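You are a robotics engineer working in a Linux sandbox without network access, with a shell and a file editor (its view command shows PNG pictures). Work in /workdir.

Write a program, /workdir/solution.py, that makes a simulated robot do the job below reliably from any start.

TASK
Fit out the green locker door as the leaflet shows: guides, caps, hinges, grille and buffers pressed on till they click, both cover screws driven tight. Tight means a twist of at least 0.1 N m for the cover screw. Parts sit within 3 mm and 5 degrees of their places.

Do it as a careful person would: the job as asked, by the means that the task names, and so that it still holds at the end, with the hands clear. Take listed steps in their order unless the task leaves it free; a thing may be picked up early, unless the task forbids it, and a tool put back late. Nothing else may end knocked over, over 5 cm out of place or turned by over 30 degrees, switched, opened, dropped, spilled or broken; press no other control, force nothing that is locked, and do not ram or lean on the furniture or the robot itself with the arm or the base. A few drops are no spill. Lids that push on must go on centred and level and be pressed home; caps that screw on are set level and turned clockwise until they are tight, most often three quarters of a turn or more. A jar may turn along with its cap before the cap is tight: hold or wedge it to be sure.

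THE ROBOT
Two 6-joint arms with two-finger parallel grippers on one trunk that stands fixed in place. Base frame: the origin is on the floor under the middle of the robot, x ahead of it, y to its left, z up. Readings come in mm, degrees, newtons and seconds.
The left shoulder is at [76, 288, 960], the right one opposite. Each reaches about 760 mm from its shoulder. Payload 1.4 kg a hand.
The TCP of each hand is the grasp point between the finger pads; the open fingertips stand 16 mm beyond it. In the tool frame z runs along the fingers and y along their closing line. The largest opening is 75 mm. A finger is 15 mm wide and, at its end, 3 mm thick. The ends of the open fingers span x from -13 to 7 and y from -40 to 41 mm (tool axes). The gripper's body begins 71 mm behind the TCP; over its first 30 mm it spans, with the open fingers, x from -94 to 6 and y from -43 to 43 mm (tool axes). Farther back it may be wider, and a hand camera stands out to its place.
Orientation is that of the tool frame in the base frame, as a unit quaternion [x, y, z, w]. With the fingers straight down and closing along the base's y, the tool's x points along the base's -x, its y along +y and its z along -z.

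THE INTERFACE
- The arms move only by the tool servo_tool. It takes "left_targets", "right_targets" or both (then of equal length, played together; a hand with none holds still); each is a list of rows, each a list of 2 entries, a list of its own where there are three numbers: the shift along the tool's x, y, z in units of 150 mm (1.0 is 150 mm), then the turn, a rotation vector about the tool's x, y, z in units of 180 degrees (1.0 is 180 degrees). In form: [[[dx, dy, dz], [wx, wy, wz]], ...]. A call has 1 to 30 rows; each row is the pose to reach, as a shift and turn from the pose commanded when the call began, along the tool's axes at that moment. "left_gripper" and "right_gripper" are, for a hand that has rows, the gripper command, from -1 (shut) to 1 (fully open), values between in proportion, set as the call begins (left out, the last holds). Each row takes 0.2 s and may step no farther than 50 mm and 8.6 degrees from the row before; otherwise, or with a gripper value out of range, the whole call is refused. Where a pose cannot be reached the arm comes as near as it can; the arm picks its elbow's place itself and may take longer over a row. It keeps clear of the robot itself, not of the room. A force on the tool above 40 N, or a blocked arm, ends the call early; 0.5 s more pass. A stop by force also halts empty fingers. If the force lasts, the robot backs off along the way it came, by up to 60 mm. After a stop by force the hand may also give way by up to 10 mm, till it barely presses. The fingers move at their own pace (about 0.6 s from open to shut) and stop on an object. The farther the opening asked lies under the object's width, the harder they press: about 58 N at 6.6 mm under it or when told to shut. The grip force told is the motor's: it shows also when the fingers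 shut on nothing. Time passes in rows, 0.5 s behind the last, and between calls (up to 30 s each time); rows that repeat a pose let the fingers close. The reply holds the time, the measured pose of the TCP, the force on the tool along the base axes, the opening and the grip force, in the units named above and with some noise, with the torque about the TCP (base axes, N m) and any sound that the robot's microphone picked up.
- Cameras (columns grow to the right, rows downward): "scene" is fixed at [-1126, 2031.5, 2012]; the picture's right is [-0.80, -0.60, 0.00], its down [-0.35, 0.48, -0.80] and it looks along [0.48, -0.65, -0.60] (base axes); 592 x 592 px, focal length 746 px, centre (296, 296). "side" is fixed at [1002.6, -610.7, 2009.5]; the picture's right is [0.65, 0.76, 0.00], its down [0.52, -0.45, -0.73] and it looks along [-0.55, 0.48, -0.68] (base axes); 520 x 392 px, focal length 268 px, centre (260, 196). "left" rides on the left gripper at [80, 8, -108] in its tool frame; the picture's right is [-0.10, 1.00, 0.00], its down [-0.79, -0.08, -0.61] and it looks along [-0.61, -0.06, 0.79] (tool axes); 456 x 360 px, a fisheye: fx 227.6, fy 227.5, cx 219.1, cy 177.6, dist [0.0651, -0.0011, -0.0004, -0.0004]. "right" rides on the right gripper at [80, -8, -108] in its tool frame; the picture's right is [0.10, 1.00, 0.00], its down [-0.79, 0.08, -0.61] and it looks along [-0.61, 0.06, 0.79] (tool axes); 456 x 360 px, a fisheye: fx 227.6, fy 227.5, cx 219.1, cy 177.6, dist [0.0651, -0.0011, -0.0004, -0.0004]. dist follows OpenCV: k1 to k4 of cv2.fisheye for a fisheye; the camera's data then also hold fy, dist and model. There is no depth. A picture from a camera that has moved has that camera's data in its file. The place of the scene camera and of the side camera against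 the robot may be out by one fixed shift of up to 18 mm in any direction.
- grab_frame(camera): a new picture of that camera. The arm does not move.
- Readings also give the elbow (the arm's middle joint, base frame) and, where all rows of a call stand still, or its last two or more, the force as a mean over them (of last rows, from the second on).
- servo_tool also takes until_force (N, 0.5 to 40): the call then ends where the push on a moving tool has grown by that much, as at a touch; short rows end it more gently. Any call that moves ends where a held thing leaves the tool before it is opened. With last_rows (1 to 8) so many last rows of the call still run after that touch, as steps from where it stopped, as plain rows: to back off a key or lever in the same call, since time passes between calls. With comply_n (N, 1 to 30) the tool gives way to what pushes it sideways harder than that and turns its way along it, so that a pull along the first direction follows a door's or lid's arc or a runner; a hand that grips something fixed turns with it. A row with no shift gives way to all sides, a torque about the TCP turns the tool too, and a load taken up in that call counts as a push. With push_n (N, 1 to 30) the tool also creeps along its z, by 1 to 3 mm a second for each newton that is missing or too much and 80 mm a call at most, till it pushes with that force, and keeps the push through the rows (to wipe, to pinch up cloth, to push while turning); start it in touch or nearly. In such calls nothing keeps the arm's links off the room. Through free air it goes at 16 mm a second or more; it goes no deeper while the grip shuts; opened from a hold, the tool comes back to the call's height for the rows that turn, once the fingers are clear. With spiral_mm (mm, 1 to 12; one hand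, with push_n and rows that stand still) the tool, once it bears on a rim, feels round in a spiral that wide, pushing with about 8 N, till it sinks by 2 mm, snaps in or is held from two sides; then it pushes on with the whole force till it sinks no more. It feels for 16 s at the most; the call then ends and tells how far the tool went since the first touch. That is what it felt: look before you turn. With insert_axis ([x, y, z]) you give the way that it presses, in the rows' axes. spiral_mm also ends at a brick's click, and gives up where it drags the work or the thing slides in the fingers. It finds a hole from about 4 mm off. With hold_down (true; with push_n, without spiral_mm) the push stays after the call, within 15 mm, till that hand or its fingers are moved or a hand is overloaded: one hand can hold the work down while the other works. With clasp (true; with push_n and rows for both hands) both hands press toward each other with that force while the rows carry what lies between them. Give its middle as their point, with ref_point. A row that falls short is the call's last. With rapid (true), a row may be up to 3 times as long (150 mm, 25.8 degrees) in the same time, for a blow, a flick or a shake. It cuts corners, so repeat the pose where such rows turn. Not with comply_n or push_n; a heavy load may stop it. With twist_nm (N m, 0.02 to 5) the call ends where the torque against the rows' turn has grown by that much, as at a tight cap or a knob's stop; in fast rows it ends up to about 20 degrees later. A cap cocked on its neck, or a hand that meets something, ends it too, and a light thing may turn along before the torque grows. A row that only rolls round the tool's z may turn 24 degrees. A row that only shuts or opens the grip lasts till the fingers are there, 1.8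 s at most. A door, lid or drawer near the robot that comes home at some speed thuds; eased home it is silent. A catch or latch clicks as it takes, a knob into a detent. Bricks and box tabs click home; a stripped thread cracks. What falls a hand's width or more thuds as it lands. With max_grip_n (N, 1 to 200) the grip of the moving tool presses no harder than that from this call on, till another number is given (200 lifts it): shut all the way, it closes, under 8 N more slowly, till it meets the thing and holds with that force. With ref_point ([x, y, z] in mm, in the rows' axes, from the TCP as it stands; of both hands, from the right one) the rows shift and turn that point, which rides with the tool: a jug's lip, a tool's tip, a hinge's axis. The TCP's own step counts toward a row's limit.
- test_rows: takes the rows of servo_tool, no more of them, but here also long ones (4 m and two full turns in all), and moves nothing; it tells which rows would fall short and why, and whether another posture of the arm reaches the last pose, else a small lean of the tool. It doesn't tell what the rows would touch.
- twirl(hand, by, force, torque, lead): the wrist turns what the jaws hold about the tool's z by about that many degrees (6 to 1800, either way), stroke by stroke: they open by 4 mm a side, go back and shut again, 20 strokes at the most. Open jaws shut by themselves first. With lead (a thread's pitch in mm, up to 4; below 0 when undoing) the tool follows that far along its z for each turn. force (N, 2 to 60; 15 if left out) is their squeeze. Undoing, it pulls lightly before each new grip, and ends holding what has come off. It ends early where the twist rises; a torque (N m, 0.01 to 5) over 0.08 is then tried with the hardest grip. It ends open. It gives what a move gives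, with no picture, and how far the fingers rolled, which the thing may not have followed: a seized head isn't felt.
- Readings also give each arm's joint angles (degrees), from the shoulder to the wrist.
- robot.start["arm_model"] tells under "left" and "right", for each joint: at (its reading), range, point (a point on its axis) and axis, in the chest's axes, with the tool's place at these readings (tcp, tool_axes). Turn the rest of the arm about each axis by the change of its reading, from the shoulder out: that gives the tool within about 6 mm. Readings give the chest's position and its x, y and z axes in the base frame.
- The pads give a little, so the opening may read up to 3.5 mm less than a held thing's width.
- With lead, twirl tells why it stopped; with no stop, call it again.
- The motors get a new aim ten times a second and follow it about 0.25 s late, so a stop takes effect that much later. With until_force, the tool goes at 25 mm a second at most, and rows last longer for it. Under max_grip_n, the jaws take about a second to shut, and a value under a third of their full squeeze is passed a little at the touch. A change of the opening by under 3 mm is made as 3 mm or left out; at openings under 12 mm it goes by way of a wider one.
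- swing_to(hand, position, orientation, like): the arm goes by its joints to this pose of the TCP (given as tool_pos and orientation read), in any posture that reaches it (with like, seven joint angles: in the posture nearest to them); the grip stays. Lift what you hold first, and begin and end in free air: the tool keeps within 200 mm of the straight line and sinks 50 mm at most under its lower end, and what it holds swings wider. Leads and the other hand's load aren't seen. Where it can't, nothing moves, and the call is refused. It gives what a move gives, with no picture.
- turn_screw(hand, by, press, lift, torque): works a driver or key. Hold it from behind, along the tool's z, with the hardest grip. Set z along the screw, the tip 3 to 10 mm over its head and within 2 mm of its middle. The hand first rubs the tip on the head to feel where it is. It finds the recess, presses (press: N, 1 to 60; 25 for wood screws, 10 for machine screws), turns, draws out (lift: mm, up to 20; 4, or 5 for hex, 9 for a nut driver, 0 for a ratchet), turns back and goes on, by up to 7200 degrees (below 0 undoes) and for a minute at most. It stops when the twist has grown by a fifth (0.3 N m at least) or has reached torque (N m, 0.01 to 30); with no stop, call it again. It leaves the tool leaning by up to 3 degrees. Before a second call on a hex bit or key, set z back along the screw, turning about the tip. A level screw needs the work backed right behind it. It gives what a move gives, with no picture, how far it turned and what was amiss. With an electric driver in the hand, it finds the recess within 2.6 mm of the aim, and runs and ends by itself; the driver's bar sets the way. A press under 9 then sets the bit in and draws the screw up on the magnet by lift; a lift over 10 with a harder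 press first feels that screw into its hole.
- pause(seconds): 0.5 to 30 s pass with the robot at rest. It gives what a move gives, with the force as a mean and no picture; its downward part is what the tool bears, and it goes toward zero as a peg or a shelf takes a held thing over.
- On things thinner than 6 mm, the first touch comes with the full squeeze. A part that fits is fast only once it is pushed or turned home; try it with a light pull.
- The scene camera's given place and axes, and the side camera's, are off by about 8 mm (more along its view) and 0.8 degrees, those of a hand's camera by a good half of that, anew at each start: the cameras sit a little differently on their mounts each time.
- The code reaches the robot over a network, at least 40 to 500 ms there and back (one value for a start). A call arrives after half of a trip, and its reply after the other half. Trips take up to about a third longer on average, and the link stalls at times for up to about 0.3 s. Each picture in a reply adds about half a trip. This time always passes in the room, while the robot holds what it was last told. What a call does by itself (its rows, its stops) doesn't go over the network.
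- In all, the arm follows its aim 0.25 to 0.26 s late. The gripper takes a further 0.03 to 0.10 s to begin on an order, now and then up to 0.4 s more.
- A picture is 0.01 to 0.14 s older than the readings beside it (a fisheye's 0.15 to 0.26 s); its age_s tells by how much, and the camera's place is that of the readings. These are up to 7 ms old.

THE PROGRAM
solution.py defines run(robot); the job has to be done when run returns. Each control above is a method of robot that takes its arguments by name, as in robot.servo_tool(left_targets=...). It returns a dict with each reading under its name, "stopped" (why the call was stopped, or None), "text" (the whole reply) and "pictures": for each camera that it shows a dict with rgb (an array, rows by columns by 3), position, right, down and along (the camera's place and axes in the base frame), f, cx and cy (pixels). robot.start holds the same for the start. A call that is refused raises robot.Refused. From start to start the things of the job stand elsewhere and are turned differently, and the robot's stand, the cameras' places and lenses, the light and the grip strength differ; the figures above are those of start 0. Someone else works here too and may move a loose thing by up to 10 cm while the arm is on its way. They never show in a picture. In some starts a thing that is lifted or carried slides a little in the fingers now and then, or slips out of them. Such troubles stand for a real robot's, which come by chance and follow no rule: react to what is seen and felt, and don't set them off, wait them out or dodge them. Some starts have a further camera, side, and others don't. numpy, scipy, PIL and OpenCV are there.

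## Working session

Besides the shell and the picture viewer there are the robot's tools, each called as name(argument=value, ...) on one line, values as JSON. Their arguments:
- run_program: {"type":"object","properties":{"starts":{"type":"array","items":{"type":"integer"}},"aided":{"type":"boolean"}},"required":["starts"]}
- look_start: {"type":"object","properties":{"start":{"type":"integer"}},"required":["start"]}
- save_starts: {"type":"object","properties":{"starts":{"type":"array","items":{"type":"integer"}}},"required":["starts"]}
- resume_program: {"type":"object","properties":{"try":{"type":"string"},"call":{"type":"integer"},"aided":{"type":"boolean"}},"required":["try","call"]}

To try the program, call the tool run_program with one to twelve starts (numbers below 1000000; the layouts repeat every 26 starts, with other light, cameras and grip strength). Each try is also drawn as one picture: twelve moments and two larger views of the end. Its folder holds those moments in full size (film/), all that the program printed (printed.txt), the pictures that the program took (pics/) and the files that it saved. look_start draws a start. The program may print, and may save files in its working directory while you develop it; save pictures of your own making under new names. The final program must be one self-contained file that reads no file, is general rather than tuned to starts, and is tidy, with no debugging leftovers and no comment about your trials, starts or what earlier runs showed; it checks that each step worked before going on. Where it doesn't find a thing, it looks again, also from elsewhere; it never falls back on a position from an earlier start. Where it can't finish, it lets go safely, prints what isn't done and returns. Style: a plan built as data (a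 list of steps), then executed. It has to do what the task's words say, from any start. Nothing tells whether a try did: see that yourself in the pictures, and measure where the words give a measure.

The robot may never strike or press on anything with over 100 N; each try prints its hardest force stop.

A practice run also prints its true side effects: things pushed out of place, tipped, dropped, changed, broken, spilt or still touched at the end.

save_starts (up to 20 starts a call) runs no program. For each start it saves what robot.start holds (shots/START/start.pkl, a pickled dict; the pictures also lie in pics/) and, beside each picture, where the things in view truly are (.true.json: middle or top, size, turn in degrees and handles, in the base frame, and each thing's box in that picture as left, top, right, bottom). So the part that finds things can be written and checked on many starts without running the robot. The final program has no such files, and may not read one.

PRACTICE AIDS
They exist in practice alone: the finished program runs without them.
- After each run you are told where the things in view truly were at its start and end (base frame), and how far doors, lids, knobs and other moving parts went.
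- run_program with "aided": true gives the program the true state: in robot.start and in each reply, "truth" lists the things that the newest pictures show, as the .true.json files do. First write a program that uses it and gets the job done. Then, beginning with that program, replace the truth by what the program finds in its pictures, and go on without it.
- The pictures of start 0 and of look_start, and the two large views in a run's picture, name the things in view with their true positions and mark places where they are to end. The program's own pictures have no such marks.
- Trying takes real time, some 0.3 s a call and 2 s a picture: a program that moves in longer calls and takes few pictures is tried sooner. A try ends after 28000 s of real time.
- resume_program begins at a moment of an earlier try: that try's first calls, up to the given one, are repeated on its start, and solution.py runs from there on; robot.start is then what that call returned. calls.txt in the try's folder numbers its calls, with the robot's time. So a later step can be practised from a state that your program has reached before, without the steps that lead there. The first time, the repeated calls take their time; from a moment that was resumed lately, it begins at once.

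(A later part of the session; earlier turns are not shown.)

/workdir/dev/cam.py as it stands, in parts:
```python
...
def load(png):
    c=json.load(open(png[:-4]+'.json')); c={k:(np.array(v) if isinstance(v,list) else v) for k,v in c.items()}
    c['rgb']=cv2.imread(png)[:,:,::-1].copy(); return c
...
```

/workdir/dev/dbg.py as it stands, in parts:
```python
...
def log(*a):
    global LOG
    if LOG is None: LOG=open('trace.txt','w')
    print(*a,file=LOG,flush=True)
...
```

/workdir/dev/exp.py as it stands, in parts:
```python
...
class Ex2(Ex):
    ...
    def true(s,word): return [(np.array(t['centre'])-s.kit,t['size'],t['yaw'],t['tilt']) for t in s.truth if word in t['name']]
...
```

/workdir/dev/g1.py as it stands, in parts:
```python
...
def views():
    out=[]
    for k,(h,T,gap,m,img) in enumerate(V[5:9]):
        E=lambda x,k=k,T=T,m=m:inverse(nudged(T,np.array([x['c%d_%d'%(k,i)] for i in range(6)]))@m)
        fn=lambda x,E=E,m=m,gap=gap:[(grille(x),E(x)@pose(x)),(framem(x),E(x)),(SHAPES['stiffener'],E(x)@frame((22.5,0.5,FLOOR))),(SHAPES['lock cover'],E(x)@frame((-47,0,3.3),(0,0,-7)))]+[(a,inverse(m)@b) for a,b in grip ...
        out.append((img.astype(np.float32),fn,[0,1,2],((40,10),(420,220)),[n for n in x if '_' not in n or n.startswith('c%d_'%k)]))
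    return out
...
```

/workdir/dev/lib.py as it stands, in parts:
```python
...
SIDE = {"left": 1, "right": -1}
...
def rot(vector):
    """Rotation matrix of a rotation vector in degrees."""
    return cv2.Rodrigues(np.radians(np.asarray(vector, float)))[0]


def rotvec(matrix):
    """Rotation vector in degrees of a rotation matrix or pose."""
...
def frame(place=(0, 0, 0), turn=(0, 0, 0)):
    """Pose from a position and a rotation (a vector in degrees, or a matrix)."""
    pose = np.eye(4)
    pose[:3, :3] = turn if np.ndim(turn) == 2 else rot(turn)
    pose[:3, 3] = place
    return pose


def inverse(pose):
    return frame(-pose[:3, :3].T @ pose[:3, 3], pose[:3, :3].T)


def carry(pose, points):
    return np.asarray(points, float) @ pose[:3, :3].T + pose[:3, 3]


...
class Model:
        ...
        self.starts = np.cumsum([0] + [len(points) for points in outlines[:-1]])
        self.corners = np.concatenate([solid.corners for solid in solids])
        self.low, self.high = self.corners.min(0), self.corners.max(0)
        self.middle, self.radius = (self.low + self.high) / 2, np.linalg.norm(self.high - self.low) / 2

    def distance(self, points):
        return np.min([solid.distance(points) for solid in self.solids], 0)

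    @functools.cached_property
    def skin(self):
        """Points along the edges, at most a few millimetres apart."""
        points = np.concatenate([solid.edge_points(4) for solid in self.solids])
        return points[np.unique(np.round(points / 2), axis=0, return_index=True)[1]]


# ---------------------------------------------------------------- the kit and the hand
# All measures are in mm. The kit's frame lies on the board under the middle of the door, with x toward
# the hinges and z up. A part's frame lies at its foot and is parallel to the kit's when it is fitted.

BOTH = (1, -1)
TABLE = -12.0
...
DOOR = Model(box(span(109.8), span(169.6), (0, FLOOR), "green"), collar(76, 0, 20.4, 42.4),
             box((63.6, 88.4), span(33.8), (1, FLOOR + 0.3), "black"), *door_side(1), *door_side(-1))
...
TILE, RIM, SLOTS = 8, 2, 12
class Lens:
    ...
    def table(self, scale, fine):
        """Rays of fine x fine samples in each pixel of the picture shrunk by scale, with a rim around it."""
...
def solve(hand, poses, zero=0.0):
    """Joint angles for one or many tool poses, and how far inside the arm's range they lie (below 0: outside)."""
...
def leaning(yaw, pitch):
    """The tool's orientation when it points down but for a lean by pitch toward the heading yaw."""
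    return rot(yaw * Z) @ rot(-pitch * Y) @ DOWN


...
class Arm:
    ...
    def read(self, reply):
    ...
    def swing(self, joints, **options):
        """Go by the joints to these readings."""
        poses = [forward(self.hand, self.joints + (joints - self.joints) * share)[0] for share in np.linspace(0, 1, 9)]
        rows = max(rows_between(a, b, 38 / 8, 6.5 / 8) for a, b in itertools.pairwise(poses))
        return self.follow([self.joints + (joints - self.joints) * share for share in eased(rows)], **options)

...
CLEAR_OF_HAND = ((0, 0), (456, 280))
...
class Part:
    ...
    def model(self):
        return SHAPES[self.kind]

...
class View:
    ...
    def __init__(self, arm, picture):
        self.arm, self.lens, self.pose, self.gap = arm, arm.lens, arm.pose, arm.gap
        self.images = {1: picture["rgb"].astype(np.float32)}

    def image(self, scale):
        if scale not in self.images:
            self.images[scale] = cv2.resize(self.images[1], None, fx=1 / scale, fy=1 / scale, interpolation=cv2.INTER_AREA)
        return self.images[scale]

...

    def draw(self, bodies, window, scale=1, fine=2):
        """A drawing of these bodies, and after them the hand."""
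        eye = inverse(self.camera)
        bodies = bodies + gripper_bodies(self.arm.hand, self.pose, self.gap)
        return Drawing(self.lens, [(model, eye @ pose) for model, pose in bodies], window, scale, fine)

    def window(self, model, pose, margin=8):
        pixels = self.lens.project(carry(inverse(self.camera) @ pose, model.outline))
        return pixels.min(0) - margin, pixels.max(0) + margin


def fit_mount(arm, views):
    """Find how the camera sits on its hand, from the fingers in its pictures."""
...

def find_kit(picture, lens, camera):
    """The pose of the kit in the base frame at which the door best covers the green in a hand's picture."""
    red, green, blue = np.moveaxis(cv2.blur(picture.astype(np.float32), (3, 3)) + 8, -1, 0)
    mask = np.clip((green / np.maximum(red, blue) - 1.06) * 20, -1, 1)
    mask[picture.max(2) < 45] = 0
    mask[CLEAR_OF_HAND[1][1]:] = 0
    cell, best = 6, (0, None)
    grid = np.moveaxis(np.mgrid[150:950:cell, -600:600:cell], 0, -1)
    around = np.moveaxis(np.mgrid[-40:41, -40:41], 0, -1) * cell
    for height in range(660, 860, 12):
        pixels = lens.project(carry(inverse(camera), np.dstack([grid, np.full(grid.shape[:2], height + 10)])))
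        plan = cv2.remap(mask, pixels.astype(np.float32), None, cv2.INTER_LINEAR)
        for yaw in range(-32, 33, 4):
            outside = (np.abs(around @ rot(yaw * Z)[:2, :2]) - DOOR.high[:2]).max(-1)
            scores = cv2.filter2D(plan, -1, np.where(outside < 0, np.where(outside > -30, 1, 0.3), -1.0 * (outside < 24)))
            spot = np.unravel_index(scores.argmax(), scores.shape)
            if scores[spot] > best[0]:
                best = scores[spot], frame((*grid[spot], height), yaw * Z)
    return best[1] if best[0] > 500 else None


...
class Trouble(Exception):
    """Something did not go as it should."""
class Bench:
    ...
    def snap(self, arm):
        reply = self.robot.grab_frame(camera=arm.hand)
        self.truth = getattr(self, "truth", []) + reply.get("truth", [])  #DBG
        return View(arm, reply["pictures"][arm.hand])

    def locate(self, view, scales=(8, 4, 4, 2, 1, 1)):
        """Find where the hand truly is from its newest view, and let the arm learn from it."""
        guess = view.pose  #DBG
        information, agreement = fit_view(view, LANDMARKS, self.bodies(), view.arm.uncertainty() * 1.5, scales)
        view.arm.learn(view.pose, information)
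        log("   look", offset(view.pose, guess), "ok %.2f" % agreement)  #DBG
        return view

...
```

```bash
cd /workdir; cat src/70_survey.py src/99_debug.py solution.py dev/build.py dev/t.sh dev/last.sh; cat dev/exp.py
```

```text
# ---------------------------------------------------------------- the bench

LANDMARKS = [(DOOR, np.eye(4)), (BOARD, np.eye(4))]
# Poses of the left hand, mirrored for the right: place in the kit's frame, heading, lean, opening.
DOOR_VIEWS = [((-110, 60, 140), -30, 5, 75), ((-130, 0, 110), -85, 15, 30), ((-70, 120, 100), 25, 20, 50),
              ((-120, 130, 90), -40, -10, 10), ((-10, 90, 80), -80, 35, 75), ((60, 70, 90), -15, 35, 75)]
BOARD_VIEWS = [((60, 250, 110), 0, 30, 75), ((50, 420, 110), 5, 30, 75), ((-30, 400, 130), 0, 8, 75),
               ((-30, 250, 130), -5, 8, 75), ((-140, 240, 130), -10, 0, 75), ((-140, 400, 130), 0, 0, 75)]


class Trouble(Exception):
    """Something did not go as it should."""


class Bench:
    """Both arms, and what they have seen of the kit."""

    def __init__(self, robot):
        self.robot = robot
        self.arms = [Arm(robot, hand) for hand in HANDS]
        self.parts = []

    def bodies(self, *without):
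        return [(part.model, part.pose) for part in self.parts if part not in without]

    def snap(self, arm):
        reply = self.robot.grab_frame(camera=arm.hand)
        self.truth = getattr(self, "truth", []) + reply.get("truth", [])  #DBG
        return View(arm, reply["pictures"][arm.hand])

    def locate(self, view, scales=(8, 4, 4, 2, 1, 1)):
        """Find where the hand truly is from its newest view, and let the arm learn from it."""
        guess = view.pose  #DBG
        information, agreement = fit_view(view, LANDMARKS, self.bodies(), view.arm.uncertainty() * 1.5, scales)
        view.arm.learn(view.pose, information)
        log("   look", offset(view.pose, guess), "ok %.2f" % agreement)  #DBG
        return view

    def park(self, arm):
        arm.swing(solve(arm.hand, frame((200, SIDE[arm.hand] * 450, 980), leaning(0, -5)))[0])

    def viewpoint(self, arm, place, heading, lean):
        """The nearest pose to this one that the arm reaches with ease."""
        pose = frame(place, leaning(heading, lean))
        outward = unit((pose[:3, 3] - carry(arm.base, shoulder(arm.hand) + 60 * X)) * (1, 1, 0))
        poses = [nudged(pose, np.r_[-outward * 3 * k, np.cross(outward, Z) * k]) for k in range(-6, 50)]
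        margins = arm.reach(np.array(poses))[1]
        return poses[np.argmin(np.abs(np.arange(-6, 50)) + 100 * np.maximum(5 - margins, 0))]

    def survey(self, arm):
        """Find the kit, learn the arm's errors over the door, and look over the arm's side of the board."""
        side = SIDE[arm.hand]
        for ahead, aside, heading in ((330, 170, -35), (350, 100, -60), (380, 260, -10)):
            arm.swing(solve(arm.hand, frame((ahead, side * aside, 970), leaning(side * heading, 10)))[0], opening=75, still=3)
            first = self.snap(arm)
            fit_mount(arm, [first])
            kit = find_kit(first.image(1), arm.lens, first.camera)
            if kit is not None:
                break
        else:
            raise Trouble("the door is not in sight")
        arm.base = inverse(kit)
        log("kit", kit[:3, 3], rotvec(kit))  #DBG
        first.pose = arm.pose
        views = [self.locate(first, (8, 8, 8, 8, 4, 4, 4, 2, 2, 1, 1))]
        for place, heading, lean, opening in DOOR_VIEWS + BOARD_VIEWS:
            pose = self.viewpoint(arm, np.multiply(place, (1, side, 1)), side * heading, lean)
            arm.swing(arm.joints_for(pose), opening=opening, still=3)
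            views.append(self.snap(arm))
            if len(views) in (3, 5):
                fit_mount(arm, views)
            self.locate(views[-1], (8, 8, 4, 4, 4, 2, 2, 1, 1))
        return views
import sys; sys.path.insert(0, '/workdir/dev')  #DBG
from dbg import trace, log  #DBG
import sys,pickle; sys.path.insert(0,'/workdir/dev')
from lib import *
def run(robot):
    b=Bench(robot);V=[];b.park(b.arms[1])
    for a in b.arms:
        V+=b.survey(a);b.park(a)
    for a in b.arms: a.robot=None;a.lens.tables={}
    for v in V: v.images={1:v.images[1].astype(np.uint8)}
    pickle.dump((b.arms,V,b.truth+robot.start['truth']),open('survey.pkl','wb'))
import glob,sys,re
def build(final=False):
    text=''.join(open(f).read() for f in sorted(glob.glob('/workdir/src/[0-9]*.py')))
    if final: text=''.join(l for l in text.splitlines(True) if '#DBG' not in l)
    return text
if __name__=='__main__':
    open('/workdir/dev/lib.py','w').write(build())
    if 'dbg' in sys.argv: open('/workdir/solution.py','w').write(build())
    if 'final' in sys.argv: open('/workdir/solution.py','w').write(build(True))
R=$(sh /workdir/dev/last.sh $1); sed -n '/^#/,$p' $R/trace.txt | grep -v -e '  look' -e ' {} .*[0-9]  *$' -e ' aim ' | cut -c1-${W:-300}
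ls -d /workdir/runs/* | tail -${1:-1} | head -1
from lib import *
import pickle,dbg
from dbg import log
from shape import overlay
class Ex:
    def __init__(s,robot,kit=None):
        s.robot=robot;s.arms={h:Arm(robot,h) for h in HANDS};s.parts={};s.n=0;s.views=[]
        if kit is None:
            st=[t for t in robot.start['truth'] if t['name']=='door stiffener'][0]['centre'];kit=(st[0]+162,st[1],752)
        s.kit=np.array(kit,float)
        for a in s.arms.values(): a.base=frame(-s.kit)
    def bodies(s,but=()): return [(p.model,p.pose) for p in s.parts.values() if p not in but and all(a.load is None or a.load[0] is not p for a in s.arms.values())]
    def held(s,v): return [(v.arm.load[0].model,v.pose@v.arm.load[1])] if v.arm.load else []
    def look(s,a,scales=(2,2,1,1),learn=True):
        r=s.robot.grab_frame(camera=a.hand);s.truth=r.get('truth',[]);v=View(a,r['pictures'][a.hand]);s.views.append(v)
        if scales:
            g=v.pose;I,ok=fit_view(v,[(DOOR,np.eye(4)),(BOARD,np.eye(4))],s.bodies()+s.held(v),a.uncertainty(),scales)
            if learn: a.learn(v.pose,I)
            log('   look',offset(v.pose,g),'ok %.2f'%ok)
        return v
    def show(s,v,name='',win=((70,20),(380,230)),zoom=3):
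        eye=inverse(v.camera);B=[(DOOR,np.eye(4)),(BOARD,np.eye(4))]+s.bodies()+s.held(v)+gripper_bodies(v.arm.hand,v.pose,v.gap)
        s.n+=1;cv2.imwrite('o%02d%s.png'%(s.n,name),overlay(v.lens,v.image(1),[(m,eye@T) for m,T in B],win,zoom))
    def park(s,a): a.swing(solve(a.hand,frame((230,SIDE[a.hand]*430,980),leaning(0,0)))[0])
    def travel(s,a,T,z=90,**kw):
        p=a.pose
        if p[2,3]<z-5: a.glide(shifted(p,(z-p[2,3])*Z),100,still=0)
        up=shifted(T,max(0,z-T[2,3])*Z);assert a.reach(up)[1]>0,('reach',up[:3,3],a.reach(up))
        a.swing(a.joints_for(up),**kw)
        if T[2,3]<z: a.glide(T,80)
    def calibrate(s,a):
        sd=SIDE[a.hand];V=[]
        for k,(p,yaw,pitch) in enumerate((((-110,60,140),-30,5),((-130,0,110),-80,10),((-70,130,100),20,20),((-120,120,90),-30,-10),((-20,200,90),-70,30))):
            T=frame(np.array(p)*[1,sd,1],leaning(sd*yaw,pitch))
            while a.reach(T)[1]<3: T=shifted(T,unit((carry(a.base,shoulder(a.hand))-T[:3,3])*[1,1,0])*10)
            a.swing(a.joints_for(T),opening=(75,30,50,10,75)[k],still=3)
            v=s.look(a,None);V.append(v)
            if k==0: fit_mount(a,V)
            if k==3: fit_mount(a,V)
            g=v.pose;I,ok=fit_view(v,[(DOOR,np.eye(4)),(BOARD,np.eye(4))],[],a.uncertainty()*2,(8,8,8,4,4,4,2,2,1,1) if k<2 else (4,4,2,2,1,1));a.learn(v.pose,I)
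            log('   cal',offset(v.pose,g),'ok %.2f'%ok)
    def load6(s):
        O=pickle.load(open('/workdir/dev/scene6.pkl','rb'))[1]
        K=dict(case='lock case',rod='latch rod',cover='lock cover',cap='push cap',driver='screwdriver',guide='rod guide',bolt='dead bolt',screw='cover screw')
        for k,T in O.items():
            n=k.rstrip('12')
            if n not in('door','board','guide2'): s.parts[k]=Part(K.get(n,n),shifted(T,-s.kit))
    def scene(s,but=()): return [(DOOR,np.eye(4)),(BOARD,np.eye(4))]+s.bodies(but)
    def refit(s,p,views,prior=(3,3,1,2,2,4),scales=(2,2,1,1)):
        g=p.pose;p.pose,I=fit_body(p.model,g,views,lambda v:s.scene([p])+s.held(v),np.array(prior,float),scales);log('   fit',p.kind,p.pose[:3,3],offset(p.pose,g))
    def inhand(s,a,v,prior=(2,2,2,3,3,3)):
        p,H=a.load;g=v.pose@H;T,I=fit_body(p.model,g,[v],lambda v:s.scene([p]),np.array(prior,float),(2,2,1,1));a.load=(p,inverse(v.pose)@T);log('   inhand',offset(T,g),np.sqrt(np.diag(np.linalg.inv(I+np.diag(np.array(prior,float)**-2)))))
    def aim(s,a,T,tol=.7,n=4,speed=30):
        for k in range(n):
            a.glide(T,speed);o=offset(a.pose,T)
            if np.hypot(*o[:2])<tol and abs(o[2])<1.5: break
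        log('   aim',k,o)
    def pick(s,a,p,G,width,force=None,show=False):
        s.travel(a,shifted(p.pose@G,30*Z),opening=min(75,width+16));v=s.look(a);s.refit(p,[v],(2,2,.3,.3,.3,3))
        s.aim(a,p.pose@G,1.0,2)
        a.wait(6,opening=0,**({'max_grip_n':force} if force else {}));H=inverse(a.pose)@p.pose
        a.load=(p,H);a.glide(shifted(a.pose,45*Z),40);v=s.look(a);s.inhand(a,v)
        if show: s.show(v,'held',((130,60),(330,240)))
    def hover(s,a,target,h):
        T=lambda:shifted(target,h*Z)@inverse(a.load[1])
        s.travel(a,shifted(T(),12*Z));v=s.look(a);s.inhand(a,v,(1,1,1,1.5,1.5,1.5));s.aim(a,T());log('   part',offset(a.pose@a.load[1],target))
    def push(s,a,target,n,rows=8,**kw):
        a.wait(rows,push_n=n,insert_axis=(a.pose[:3,:3].T@-Z).tolist(),**kw);log('   part',offset(a.pose@a.load[1],target))
    def release(s,a,target,show=True,by=7):
        p,H=a.load;p.pose=a.pose@H;a.wait(3,opening=min(75,a.gap+by));a.load=None;a.glide(shifted(a.pose,30*Z),40)
        v=s.look(a);p.pose=target;s.refit(p,[v],(2,2,2,2,2,4))
        if show: s.show(v,'done',((130,60),(330,240)))
def grip(x,y,z,yaw,pitch):
    "fingertips' lowest point at z"
    R=leaning(yaw,pitch);low=(np.array([[6.3,0,16],[-5.5,0,16]])@R.T)[:,2].min()
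    return frame(np.array([x,y,z-low])-(R@[0,0,9])*[1,1,0],R)
class Ex2(Ex):
    def lower(s,a,T,h0,h1,span=40,step=1.5):
        n=int(np.ceil((h0-h1)/step));out=[]
        for h in np.linspace(h0,h1,n+1)[:-1]:
            a.creep(shifted(T,h*Z),-Z*(h0-h1)/n,span);out.append(offset(a.pose,shifted(T,(h-(h0-h1)/n)*Z)))
        log('   lower',np.hypot(*np.array(out)[:,:2].T),out[-1])
    def hover(s,a,target,h,span=40):
        T=lambda:target@inverse(a.load[1])
        s.travel(a,shifted(T(),(h+14)*Z));v=s.look(a);s.inhand(a,v,(1,1,1,1.5,1.5,1.5));s.lower(a,T(),h+14,h+5,span);v=s.look(a);log('   seen',offset(a.pose@a.load[1],target));s.lower(a,T(),h+5,h,span,1.2)
    def relax(s,a): a.wait(5,push_n=1,insert_axis=(a.pose[:3,:3].T@-Z).tolist())
    def press(s,a,T,forces):
        s.travel(a,shifted(T,15*Z),opening=8);s.look(a);s.lower(a,T,15,4,step=3)
        for f in forces: a.wait(8,push_n=f,insert_axis=(a.pose[:3,:3].T@-Z).tolist())
        s.relax(a);a.glide(shifted(a.pose,40*Z))

    def true(s,word): return [(np.array(t['centre'])-s.kit,t['size'],t['yaw'],t['tilt']) for t in s.truth if word in t['name']]
    def dump(s): pickle.dump([(v.arm.hand,v.pose,v.gap,v.arm.mount,v.image(1).astype(np.uint8)) for v in s.views],open('views.pkl','wb'))
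    def resume(s):
        pass
```

```bash
cd /workdir; cat dev/dbg.py dev/mont.py dev/plot.py; sed -n 1,122p dev/shape.py | grep -n -A22 "def overlay"; ls runs | tail -8; ls runs/020_start26 runs/020_start26/pics | head -60; ls shots/0 shots/0/pics
```

```text
import numpy as np,time
np.set_printoptions(precision=1,suppress=True,linewidth=200)
LOG=None;T0=time.time()
SKIP=('left_','right_','chest','head','time_s','left joints','right joints')
def log(*a):
    global LOG
    if LOG is None: LOG=open('trace.txt','w')
    print(*a,file=LOG,flush=True)
def extra(r): return ' | '.join(l for l in r['text'].split('\n') if l and not l.startswith(SKIP+('stop',)))
def trace(arm,rows,options):
    r=arm.reply;h=arm.hand
    log('%6.1f'%r['time_s'],h[0],len(rows),{k.split('_',1)[1] if k.startswith(h) else k:np.round(v,2).tolist() for k,v in options.items() if k!='insert_axis'},arm.pose[:3,3],'F',arm.force,'Mz',r[h+'_ft_torque'][2],'gap',arm.gap,r[h+'_grip_force'],(r['stopped'] or '')[:110],extra(r))
import sys,cv2,numpy as np
def mont(files,out,cols=2,scale=1.0):
    ims=[cv2.imread(f) if isinstance(f,str) else f for f in files]
    ims=[cv2.resize(i,None,fx=scale,fy=scale,interpolation=cv2.INTER_CUBIC) for i in ims]
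    h=max(i.shape[0] for i in ims);w=max(i.shape[1] for i in ims)
    rows=(len(ims)+cols-1)//cols
    M=np.zeros((rows*h,cols*w,3),np.uint8)
    for k,i in enumerate(ims):
        M[(k//cols)*h:(k//cols)*h+i.shape[0],(k%cols)*w:(k%cols)*w+i.shape[1]]=i
    cv2.imwrite(out,M)
if __name__=='__main__':
    mont(sys.argv[4:],sys.argv[1],int(sys.argv[2]),float(sys.argv[3]))
import cv2,numpy as np
COL=[(200,60,0),(0,0,220),(0,150,0),(160,0,160),(0,160,200),(90,90,90)]
def plot(series,w=260,h=200,title='',lines=False,yr=None):
    im=np.full((h,w,3),255,np.uint8)
    x=np.concatenate([s[0] for s in series]);y=np.concatenate([s[1] for s in series])
    x0,x1=x.min(),x.max();y0,y1=yr or (y.min(),y.max())
    f=lambda a,b:(int(5+(w-10)*(a-x0)/(x1-x0+1e-9)),int(h-5-(h-10)*(b-y0)/(y1-y0+1e-9)))
    cv2.line(im,f(x0,0),f(x1,0),(200,200,200));cv2.line(im,f(0,y0),f(0,y1),(200,200,200));cv2.rectangle(im,(0,0),(w-1,h-1),(0,0,0))
    for k,s in enumerate(series):
        P=[f(a,b) for a,b in zip(*s)]
        for p in P: cv2.circle(im,p,1,COL[k%6],-1)
        if lines: cv2.polylines(im,[np.array(P)],False,COL[k%6])
    cv2.putText(im,'%s y %.2f..%.2f x %.1f..%.1f'%(title,y0,y1,x0,x1),(4,12),0,.36,(0,0,0))
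    return im
111:def overlay(lens,rgb,bodies,window=None,zoom=4,members=None,flip=True,gamma=.8):
112-    d=Drawing(lens,bodies,window,1,zoom)
113-    a,b=d.borders(range(len(bodies)) if members is None else members)
114-    e=np.zeros(d.label.shape,bool);e[:,:-1]|=a>0;e[:-1]|=b>0
115-    r=RIM*zoom;e=e[r:-r,r:-r]
116-    (u,v),(w,h)=d.low,d.tiles*TILE
117-    im=cv2.resize((255*(rgb[v:v+h,u:u+w]/255.)**gamma).astype(np.uint8),None,fx=zoom,fy=zoom,interpolation=cv2.INTER_CUBIC)
118-    im[e]=(.4*im[e]+.6*np.array([255,0,255])).astype(np.uint8)
119-    im=im[:,:,::-1]
120-    return (im[::-1,::-1] if flip else im).copy()
121-def window(lens,model,T,m=8):
122-    p=lens.project(carry(T,model.outline));return p.min(0)-m,p.max(0)+m
016_start9
017_start9
018_start9
019_start9
020_start26
020_start37
020_start47
020_start49
runs/020_start26:
calls.txt
film
film.png
pics
printed.txt
solution.py
survey.pkl
trace.txt

runs/020_start26/pics:
000_left.json
000_left.png
000_right.json
000_right.png
000_scene.json
000_scene.png
000_side.json
000_side.png
003_left.json
003_left.png
006_left.json
006_left.png
009_left.json
009_left.png
012_left.json
012_left.png
014_left.json
014_left.png
017_left.json
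017_left.png
019_left.json
019_left.png
021_left.json
021_left.png
024_left.json
024_left.png
026_left.json
026_left.png
029_left.json
029_left.png
031_left.json
031_left.png
034_left.json
034_left.png
038_right.json
038_right.png
040_right.json
040_right.png
043_right.json
043_right.png
046_right.json
046_right.png
048_right.json
048_right.png
051_right.json
051_right.png
053_right.json
053_right.png
056_right.json
shots/0:
pics
start.pkl

shots/0/pics:
000_left.json
000_left.png
000_left.true.json
000_right.json
000_right.png
000_right.true.json
000_scene.json
000_scene.png
000_scene.true.json
000_side.json
000_side.png
000_side.true.json
```

View /workdir/start0/pics/000_side.png

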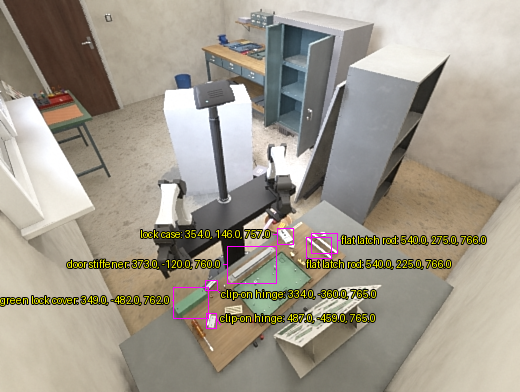

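View /workdir/start0/pics/000_scene.png

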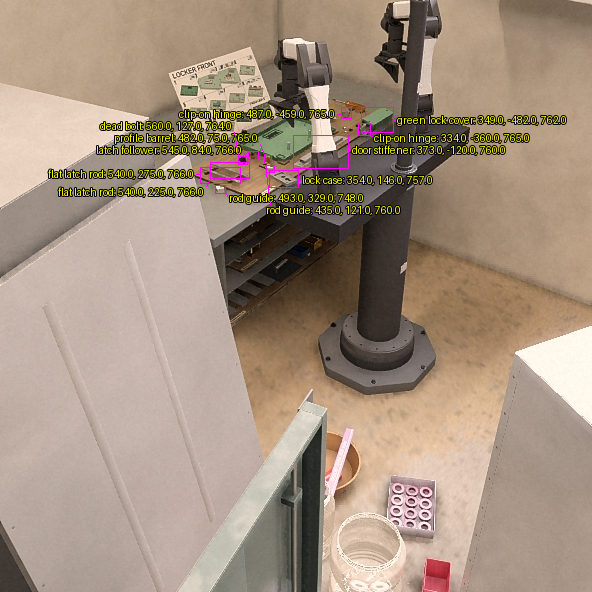

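```bash
cd /workdir; python dev/mont.py v/a.png 2 1.4 runs/020_start26/pics/003_left.png runs/020_start47/pics/003_left.png runs/020_start49/pics/003_left.png runs/020_start37/pics/003_left.png; grep -h kit runs/020_start*/trace.txt
```

```text
kit [ 696. -156.  660.] [0. 0. 4.]
kit [540. -72. 756.] [0. 0. 4.]
kit [522. -54. 744.] [0. 0. 0.]
kit [528. -72. 756.] [0. 0. 0.]
kit [ 714. -264.  660.] [0. 0. 0.]
kit [ 534. -156.  780.] [0. 0. 0.]
kit [576. -66. 744.] [0. 0. 0.]
kit [576. -54. 780.] [0. 0. 0.]
```

View /workdir/v/a.png

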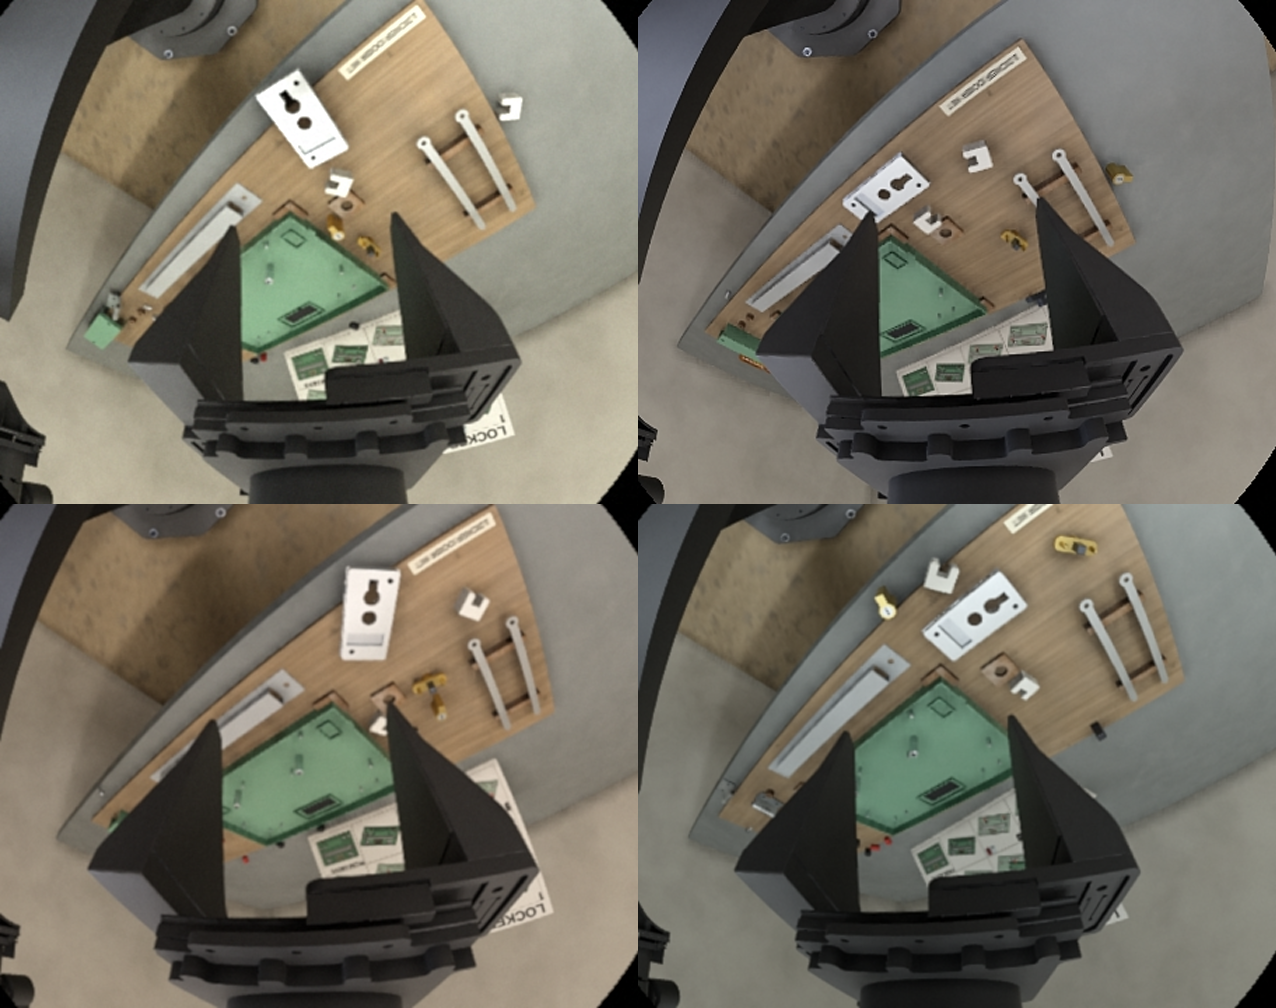

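```bash
cd /workdir; python - <<'E'
import re
s=open('src/60_bench.py').read()
s=s[:s.index('def find_kit')]+'''def find_kit(views):
    """The pose of the kit, in the frame of the views, at which the door best covers the green in their pictures."""
    cell, best, masks = 6, (0, None), []
    for view in views:
        red, green, blue = np.moveaxis(cv2.blur(view.image(1) + 8, (3, 3)), -1, 0)
        masks.append(np.clip((green / np.maximum(red, blue) - 1.06) * 20, -1, 1) * ~view.blind)
    grid = np.moveaxis(np.mgrid[150:950:cell, -600:600:cell], 0, -1)
    around = np.moveaxis(np.mgrid[-40:41, -40:41], 0, -1) * cell
    for height in range(660, 860, 10):
        plan = 0
        for view, mask in zip(views, masks):
            pixels = view.project(np.dstack([grid, np.full(grid.shape[:2], height + 10)])).astype(np.float32)
            area = np.abs(np.linalg.det(np.stack(np.gradient(pixels, axis=(0, 1)), -1)))
            plan = plan + cv2.remap(mask, pixels, None, cv2.INTER_LINEAR) * area
        for yaw in range(-32, 33, 4):
            inside = (np.abs(around @ rot(yaw * Z)[:2, :2]) < DOOR.high[:2]).all(-1)
            scores = cv2.filter2D(plan, -1, inside.astype(np.float32))
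            spot = np.unravel_index(scores.argmax(), scores.shape)
            if scores[spot] > best[0]:
                best = scores[spot], frame((*grid[spot], height), yaw * Z)
    log("kit", best[0], best[1][:3, 3], rotvec(best[1]))  #DBG
    return best[1] if best[0] > 4000 else None
'''
s=s.replace('''    def draw(self, bodies, window''','''    @functools.cached_property
    def blind(self):
        """Where the hand, or the edge of the lens, hides the room."""
        hidden = self.draw([], None, 1, 1).label[RIM:-RIM, RIM:-RIM] > 0
        hidden[CLEAR_OF_HAND[1][1] - 20:] = True
        hidden |= self.lens.table(1, 1)[2, RIM:-RIM, RIM:-RIM] < np.cos(np.radians(60))
        return cv2.dilate(hidden.astype(np.uint8), np.ones((7, 7))) > 0

    def project(self, points):
        return self.lens.project(carry(inverse(self.camera), points))

    def draw(self, bodies, window''')
s=s.replace("pixels = self.lens.project(carry(inverse(self.camera) @ pose, model.outline))","pixels = self.project(carry(pose, model.outline))")
open('src/60_bench.py','w').write(s)
s=open('src/70_survey.py').read()
i=s.index('        side = SIDE[arm.hand]\n        for ahead');j=s.index('        for place, heading, lean, opening in DOOR_VIEWS')
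s=s[:i]+'''        side, views, kit = SIDE[arm.hand], [], None
        for place, heading, lean, opening in FIRST_VIEWS:
            if kit is None or len(views) < 3:
                arm.swing(solve(arm.hand, frame(np.multiply(place, (1, side, 1)), leaning(side * heading, lean)))[0],
                          opening=opening, still=3)
                views.append(self.snap(arm))
                if len(views) >= 3:
                    fit_mount(arm, views)
                    kit = find_kit(views)
        if kit is None:
            raise Trouble("the door is not in sight")
        arm.base = inverse(kit)
        for view in views:
            arm.joints, arm.slack = view.joints, view.slack
            view.pose = arm.pose
            self.locate(view, (8, 8, 8, 8, 4, 4, 4, 2, 2, 1, 1))
'''+s[j:]
s=s.replace("            if len(views) in (3, 5):\n","            if len(views) == 6:\n")
s=s.replace('''DOOR_VIEWS = [((-110, 60, 140), -30, 5, 75), ((-130, 0, 110), -85, 15, 30), ((-70, 120, 100), 25, 20, 50),''','''FIRST_VIEWS = [((440, 130, 970), -20, 30, 75), ((430, -20, 950), -60, 28, 45), ((500, 30, 940), -30, 38, 75),
               ((520, 250, 980), -10, 35, 75), ((350, -100, 990), -55, 25, 75)]
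DOOR_VIEWS = [((-130, 0, 110), -85, 15, 30), ((-70, 120, 100), 25, 20, 50),''')
open('src/70_survey.py','w').write(s)
s=open('src/60_bench.py').read()
s=s.replace('''arm, arm.lens, arm.pose, arm.gap
''','''arm, arm.lens, arm.pose, arm.gap
        self.joints, self.slack = arm.joints, arm.slack
''')
open('src/60_bench.py','w').write(s)
E
cd dev; python build.py; python - <<'E'
from lib import *
for place, heading, lean, opening in FIRST_VIEWS: print(solve('left',frame(place,leaning(heading,lean))))
import pickle,glob
# all true part positions relative to the kit
import json
P=[]
for k in range(26):
    T=pickle.load(open(f'/workdir/shots/{k}/start.pkl','rb'))
    seen={}
    for f in glob.glob(f'/workdir/shots/{k}/pics/*.true.json'):
        d=json.load(open(f)); 
        L=d if isinstance(d,list) else d.get('things',d)
        for t in L: seen[(t['name'],tuple(np.round(t['centre'])))]=t
    st=[t for t in seen.values() if t['name']=='door stiffener'][0]['centre']
    for t in seen.values(): P.append((t['name'],np.array(t['centre'])-[st[0]+162,st[1],752],t['tilt']))
for n in sorted({p[0] for p in P}):
    A=np.array([p[1] for p in P if p[0]==n]);print(n,len(A),A.min(0).round(),A.max(0).round(),sorted({int(round(p[2]/10)*10) for p in P if p[0]==n}))
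E
```

```text
(array([-24.6,  13.8,   3.7, -47.4,   2.3,   4. ]), np.float64(45.380436371049164))
(array([-39.2,  33.9, -21.2, -39.2,  -9.6, -18.5]), np.float64(29.230227138719528))
(array([-31.8,  30.2,  -9.2, -59. ,   1.1,   1.4]), np.float64(42.893245828665926))
(array([ -5.6,  19.7,  -4.5, -50.1,  -2.5,  -3.6]), np.float64(48.13927695281194))
(array([-54. ,  39.6, -40.2, -24.3,  -0.4,  -0.9]), np.float64(12.646042203062052))
clip-on hinge 38 [-218. -409.    1.] [ 161. -196.   13.] [0, 20]
cover screw 26 [-227. -416.   -8.] [34. -1.  4.] [80, 180]
dead bolt 26 [ 21. 196.  -5.] [167. 353.  12.] [0, 40, 90]
door buffer 45 [  20. -307.   -5.] [178.  42.  11.] [0, 90, 140, 180]
door stiffener 26 [-162.    0.    8.] [-162.    0.    8.] [0]
flat latch rod 52 [ -6. 345.  14.] [ 25. 443.  14.] [0]
green lock cover 26 [-186. -405.   10.] [ -64. -266.   16.] [0, 10]
latch follower 26 [-216.   92.    2.] [ 48. 442.  14.] [0, 10]
lock case 26 [-182.  219.    3.] [101. 435.   5.] [0, 20]
profile barrel 26 [-217.   61.   -5.] [125. 474.  13.] [0, 90]
push cap 47 [  18. -311.   -4.] [195.  48.   9.] [0, 90]
rod guide 52 [-223.  148.   -4.] [130. 454.  13.] [0, 60, 90, 120]
```

run_program(starts=[26,47,27,29], aided=true)

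```text
start 26: the program ran to its end; ended at 120 s after 59 calls; force stops 0; side effects: none; picture: runs/021_start26/film.png
truly, at the start (base frame, mm): lock case middle [354.0, 146.0, 757.0], turned -13.0 degrees; latch follower middle [545.0, 84.0, 766.0], turned -88.0 degrees; profile barrel middle [482.0, 75.0, 765.0], turned -8.0 degrees; dead bolt middle [560.0, 127.0, 764.0], turned -110.0 degrees; flat latch rod middle [540.0, 225.0, 766.0], turned 0.0 degrees; flat latch rod middle [540.0, 275.0, 766.0], turned 0.0 degrees; green lock cover middle [349.0, -482.0, 762.0], turned -90.0 degrees; door stiffener middle [373.0, -120.0, 760.0], turned -90.0 degrees; rod guide middle [493.0, 329.0, 748.0], turned 72.0 degrees; push cap middle [730.0, -86.0, 748.0], turned 99.0 degrees; door buffer middle [691.0, -327.0, 751.0], turned -7.0 degrees; clip-on hinge middle [334.0, -360.0, 765.0], turned -80.0 degrees; cover screw middle [390.0, -314.0, 756.0], turned -70.0 degrees; rod guide middle [435.0, 121.0, 760.0], turned 31.0 degrees; push cap middle [694.0, -366.0, 748.0], turned 84.0 degrees; clip-on hinge middle [487.0, -459.0, 765.0], turned 134.0 degrees
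truly, at the end (base frame, mm): lock case middle [354.0, 146.0, 757.0], turned -13.0 degrees; latch follower middle [545.0, 84.0, 766.0], turned -88.0 degrees; profile barrel middle [482.0, 75.0, 765.0], turned -8.0 degrees; dead bolt middle [560.0, 127.0, 764.0], turned -110.0 degrees; flat latch rod middle [540.0, 225.0, 766.0], turned 0.0 degrees; flat latch rod middle [540.0, 275.0, 766.0], turned 0.0 degrees; green lock cover middle [349.0, -482.0, 762.0], turned -90.0 degrees; door stiffener middle [373.0, -120.0, 760.0], turned -90.0 degrees; rod guide middle [493.0, 329.0, 748.0], turned 72.0 degrees; push cap middle [730.0, -86.0, 748.0], turned 99.0 degrees; door buffer middle [691.0, -327.0, 751.0], turned -7.0 degrees; clip-on hinge middle [334.0, -360.0, 765.0], turned -80.0 degrees; cover screw middle [390.0, -314.0, 756.0], turned -70.0 degrees; rod guide middle [435.0, 121.0, 760.0], turned 31.0 degrees; push cap middle [694.0, -366.0, 748.0], turned 84.0 degrees; door buffer middle [609.0, -318.0, 759.0], turned 138.0 degrees

start 47: the program ran to its end; ended at 112 s after 59 calls; force stops 0; side effects: none; picture: runs/021_start47/film.png
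truly, at the start (base frame, mm): lock case middle [375.0, 41.0, 757.0], turned -91.0 degrees; latch follower middle [534.0, 120.0, 766.0], turned -76.0 degrees; profile barrel middle [533.0, 276.0, 753.0], turned -125.0 degrees; dead bolt middle [683.0, 77.0, 761.0], turned 111.0 degrees; flat latch rod middle [540.0, 175.0, 766.0], turned 0.0 degrees; flat latch rod middle [540.0, 225.0, 766.0], turned 0.0 degrees; green lock cover middle [440.0, -505.0, 768.0], turned 0.0 degrees; door stiffener middle [384.0, -198.0, 760.0], turned -92.0 degrees; rod guide middle [437.0, 53.0, 760.0], turned -89.0 degrees; push cap middle [580.0, -392.0, 761.0], turned -90.0 degrees; door buffer middle [598.0, -486.0, 759.0], turned 57.0 degrees; clip-on hinge middle [461.0, -420.0, 765.0], turned 73.0 degrees; cover screw middle [323.0, -371.0, 749.0], turned -55.0 degrees; rod guide middle [406.0, 153.0, 760.0], turned 69.0 degrees; push cap middle [635.0, -474.0, 761.0], turned 3.0 degrees; door buffer middle [668.0, -369.0, 759.0], turned -26.0 degrees
truly, at the end (base frame, mm): lock case middle [375.0, 41.0, 757.0], turned -91.0 degrees; latch follower middle [534.0, 120.0, 766.0], turned -76.0 degrees; profile barrel middle [533.0, 276.0, 753.0], turned -125.0 degrees; dead bolt middle [683.0, 77.0, 761.0], turned 111.0 degrees; flat latch rod middle [540.0, 175.0, 766.0], turned 0.0 degrees; flat latch rod middle [540.0, 225.0, 766.0], turned 0.0 degrees; green lock cover middle [440.0, -505.0, 768.0], turned 0.0 degrees; door stiffener middle [384.0, -198.0, 760.0], turned -92.0 degrees; rod guide middle [437.0, 53.0, 760.0], turned -89.0 degrees; push cap middle [580.0, -392.0, 761.0], turned -90.0 degrees; door buffer middle [598.0, -486.0, 759.0], turned 57.0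 degrees; clip-on hinge middle [461.0, -420.0, 765.0], turned 73.0 degrees; rod guide middle [406.0, 153.0, 760.0], turned 69.0 degrees; push cap middle [635.0, -474.0, 761.0], turned 3.0 degrees; door buffer middle [668.0, -369.0, 759.0], turned -26.0 degrees; clip-on hinge middle [515.0, -415.0, 765.0], turned -90.0 degrees

start 27: the program ran to its end; ended at 125 s after 59 calls; force stops 0; side effects: none; picture: runs/021_start27/film.png
truly, at the start (base frame, mm): lock case middle [357.0, 257.0, 757.0], turned -150.0 degrees; latch follower middle [583.0, 472.0, 755.0], turned -149.0 degrees; profile barrel middle [455.0, 332.0, 765.0], turned -161.0 degrees; dead bolt middle [574.0, 245.0, 764.0], turned -168.0 degrees; flat latch rod middle [540.0, 375.0, 766.0], turned 0.0 degrees; flat latch rod middle [540.0, 425.0, 766.0], turned 0.0 degrees; green lock cover middle [440.0, -305.0, 768.0], turned 0.0 degrees; door stiffener middle [373.0, 30.0, 760.0], turned -90.0 degrees; rod guide middle [465.0, 482.0, 748.0], turned 4.0 degrees; push cap middle [580.0, -192.0, 761.0], turned -90.0 degrees; door buffer middle [674.0, -260.0, 759.0], turned 84.0 degrees; clip-on hinge middle [322.0, -182.0, 753.0], turned -87.0 degrees; cover screw middle [367.0, -151.0, 756.0], turned 109.0 degrees; rod guide middle [518.0, 271.0, 760.0], turned 116.0 degrees; door buffer middle [618.0, -223.0, 759.0], turned -121.0 degrees; clip-on hinge middle [483.0, -183.0, 765.0], turned -19.0 degrees
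truly, at the end (base frame, mm): lock case middle [357.0, 257.0, 757.0], turned -150.0 degrees; latch follower middle [583.0, 472.0, 755.0], turned -149.0 degrees; profile barrel middle [455.0, 332.0, 765.0], turned -161.0 degrees; dead bolt middle [574.0, 245.0, 764.0], turned -168.0 degrees; flat latch rod middle [540.0, 375.0, 766.0], turned 0.0 degrees; flat latch rod middle [540.0, 425.0, 766.0], turned 0.0 degrees; green lock cover middle [440.0, -305.0, 768.0], turned 0.0 degrees; door stiffener middle [373.0, 30.0, 760.0], turned -90.0 degrees; rod guide middle [465.0, 482.0, 748.0], turned 4.0 degrees; push cap middle [580.0, -192.0, 761.0], turned -90.0 degrees; door buffer middle [674.0, -260.0, 759.0], turned 84.0 degrees; clip-on hinge middle [322.0, -182.0, 753.0], turned -87.0 degrees; rod guide middle [518.0, 271.0, 760.0], turned 116.0 degrees; push cap middle [700.0, -33.0, 748.0], turned -87.0 degrees; door buffer middle [618.0, -223.0, 759.0], turned -121.0 degrees; clip-on hinge middle [483.0, -183.0, 765.0], turned -19.0 degrees

start 29: the program ran to its end; ended at 107 s after 59 calls; force stops 0; side effects: none; picture: runs/021_start29/film.png
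truly, at the start (base frame, mm): lock case middle [353.0, 212.0, 757.0], turned -96.0 degrees; latch follower middle [444.0, 250.0, 766.0], turned -145.0 degrees; profile barrel middle [387.0, 304.0, 765.0], turned -77.0 degrees; dead bolt middle [575.0, 212.0, 764.0], turned 146.0 degrees; flat latch rod middle [540.0, 325.0, 766.0], turned 0.0 degrees; flat latch rod middle [540.0, 375.0, 766.0], turned 0.0 degrees; green lock cover middle [351.0, -385.0, 762.0], turned 89.0 degrees; door stiffener middle [373.0, -20.0, 760.0], turned -90.0 degrees; rod guide middle [522.0, 419.0, 754.0], turned 121.0 degrees; door buffer middle [656.0, -243.0, 759.0], turned 110.0 degrees; clip-on hinge middle [628.0, -350.0, 765.0], turned 108.0 degrees; cover screw middle [433.0, -214.0, 756.0], turned -90.0 degrees; rod guide middle [394.0, 364.0, 760.0], turned -147.0 degrees; push cap middle [730.0, -307.0, 748.0], turned -91.0 degrees; door buffer middle [587.0, -212.0, 759.0], turned 96.0 degrees; clip-on hinge middle [335.0, -224.0, 765.0], turned -44.0 degrees
truly, at the end (base frame, mm): lock case middle [353.0, 212.0, 757.0], turned -96.0 degrees; latch follower middle [444.0, 250.0, 766.0], turned -145.0 degrees; profile barrel middle [387.0, 304.0, 765.0], turned -77.0 degrees; dead bolt middle [575.0, 212.0, 764.0], turned 146.0 degrees; flat latch rod middle [540.0, 325.0, 766.0], turned 0.0 degrees; flat latch rod middle [540.0, 375.0, 766.0], turned 0.0 degrees; green lock cover middle [351.0, -385.0, 762.0], turned 89.0 degrees; door stiffener middle [373.0, -20.0, 760.0], turned -90.0 degrees; rod guide middle [522.0, 419.0, 754.0], turned 121.0 degrees; push cap middle [673.0, -122.0, 761.0], turned 91.0 degrees; door buffer middle [656.0, -243.0, 759.0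], turned 110.0 degrees; clip-on hinge middle [628.0, -350.0, 765.0], turned 108.0 degrees; rod guide middle [394.0, 364.0, 760.0], turned -147.0 degrees; push cap middle [730.0, -307.0, 748.0], turned -91.0 degrees; clip-on hinge middle [335.0, -224.0, 765.0], turned -44.0 degrees; cover screw middle [328.0, -119.0, 750.0], turned 179.0 degrees
```

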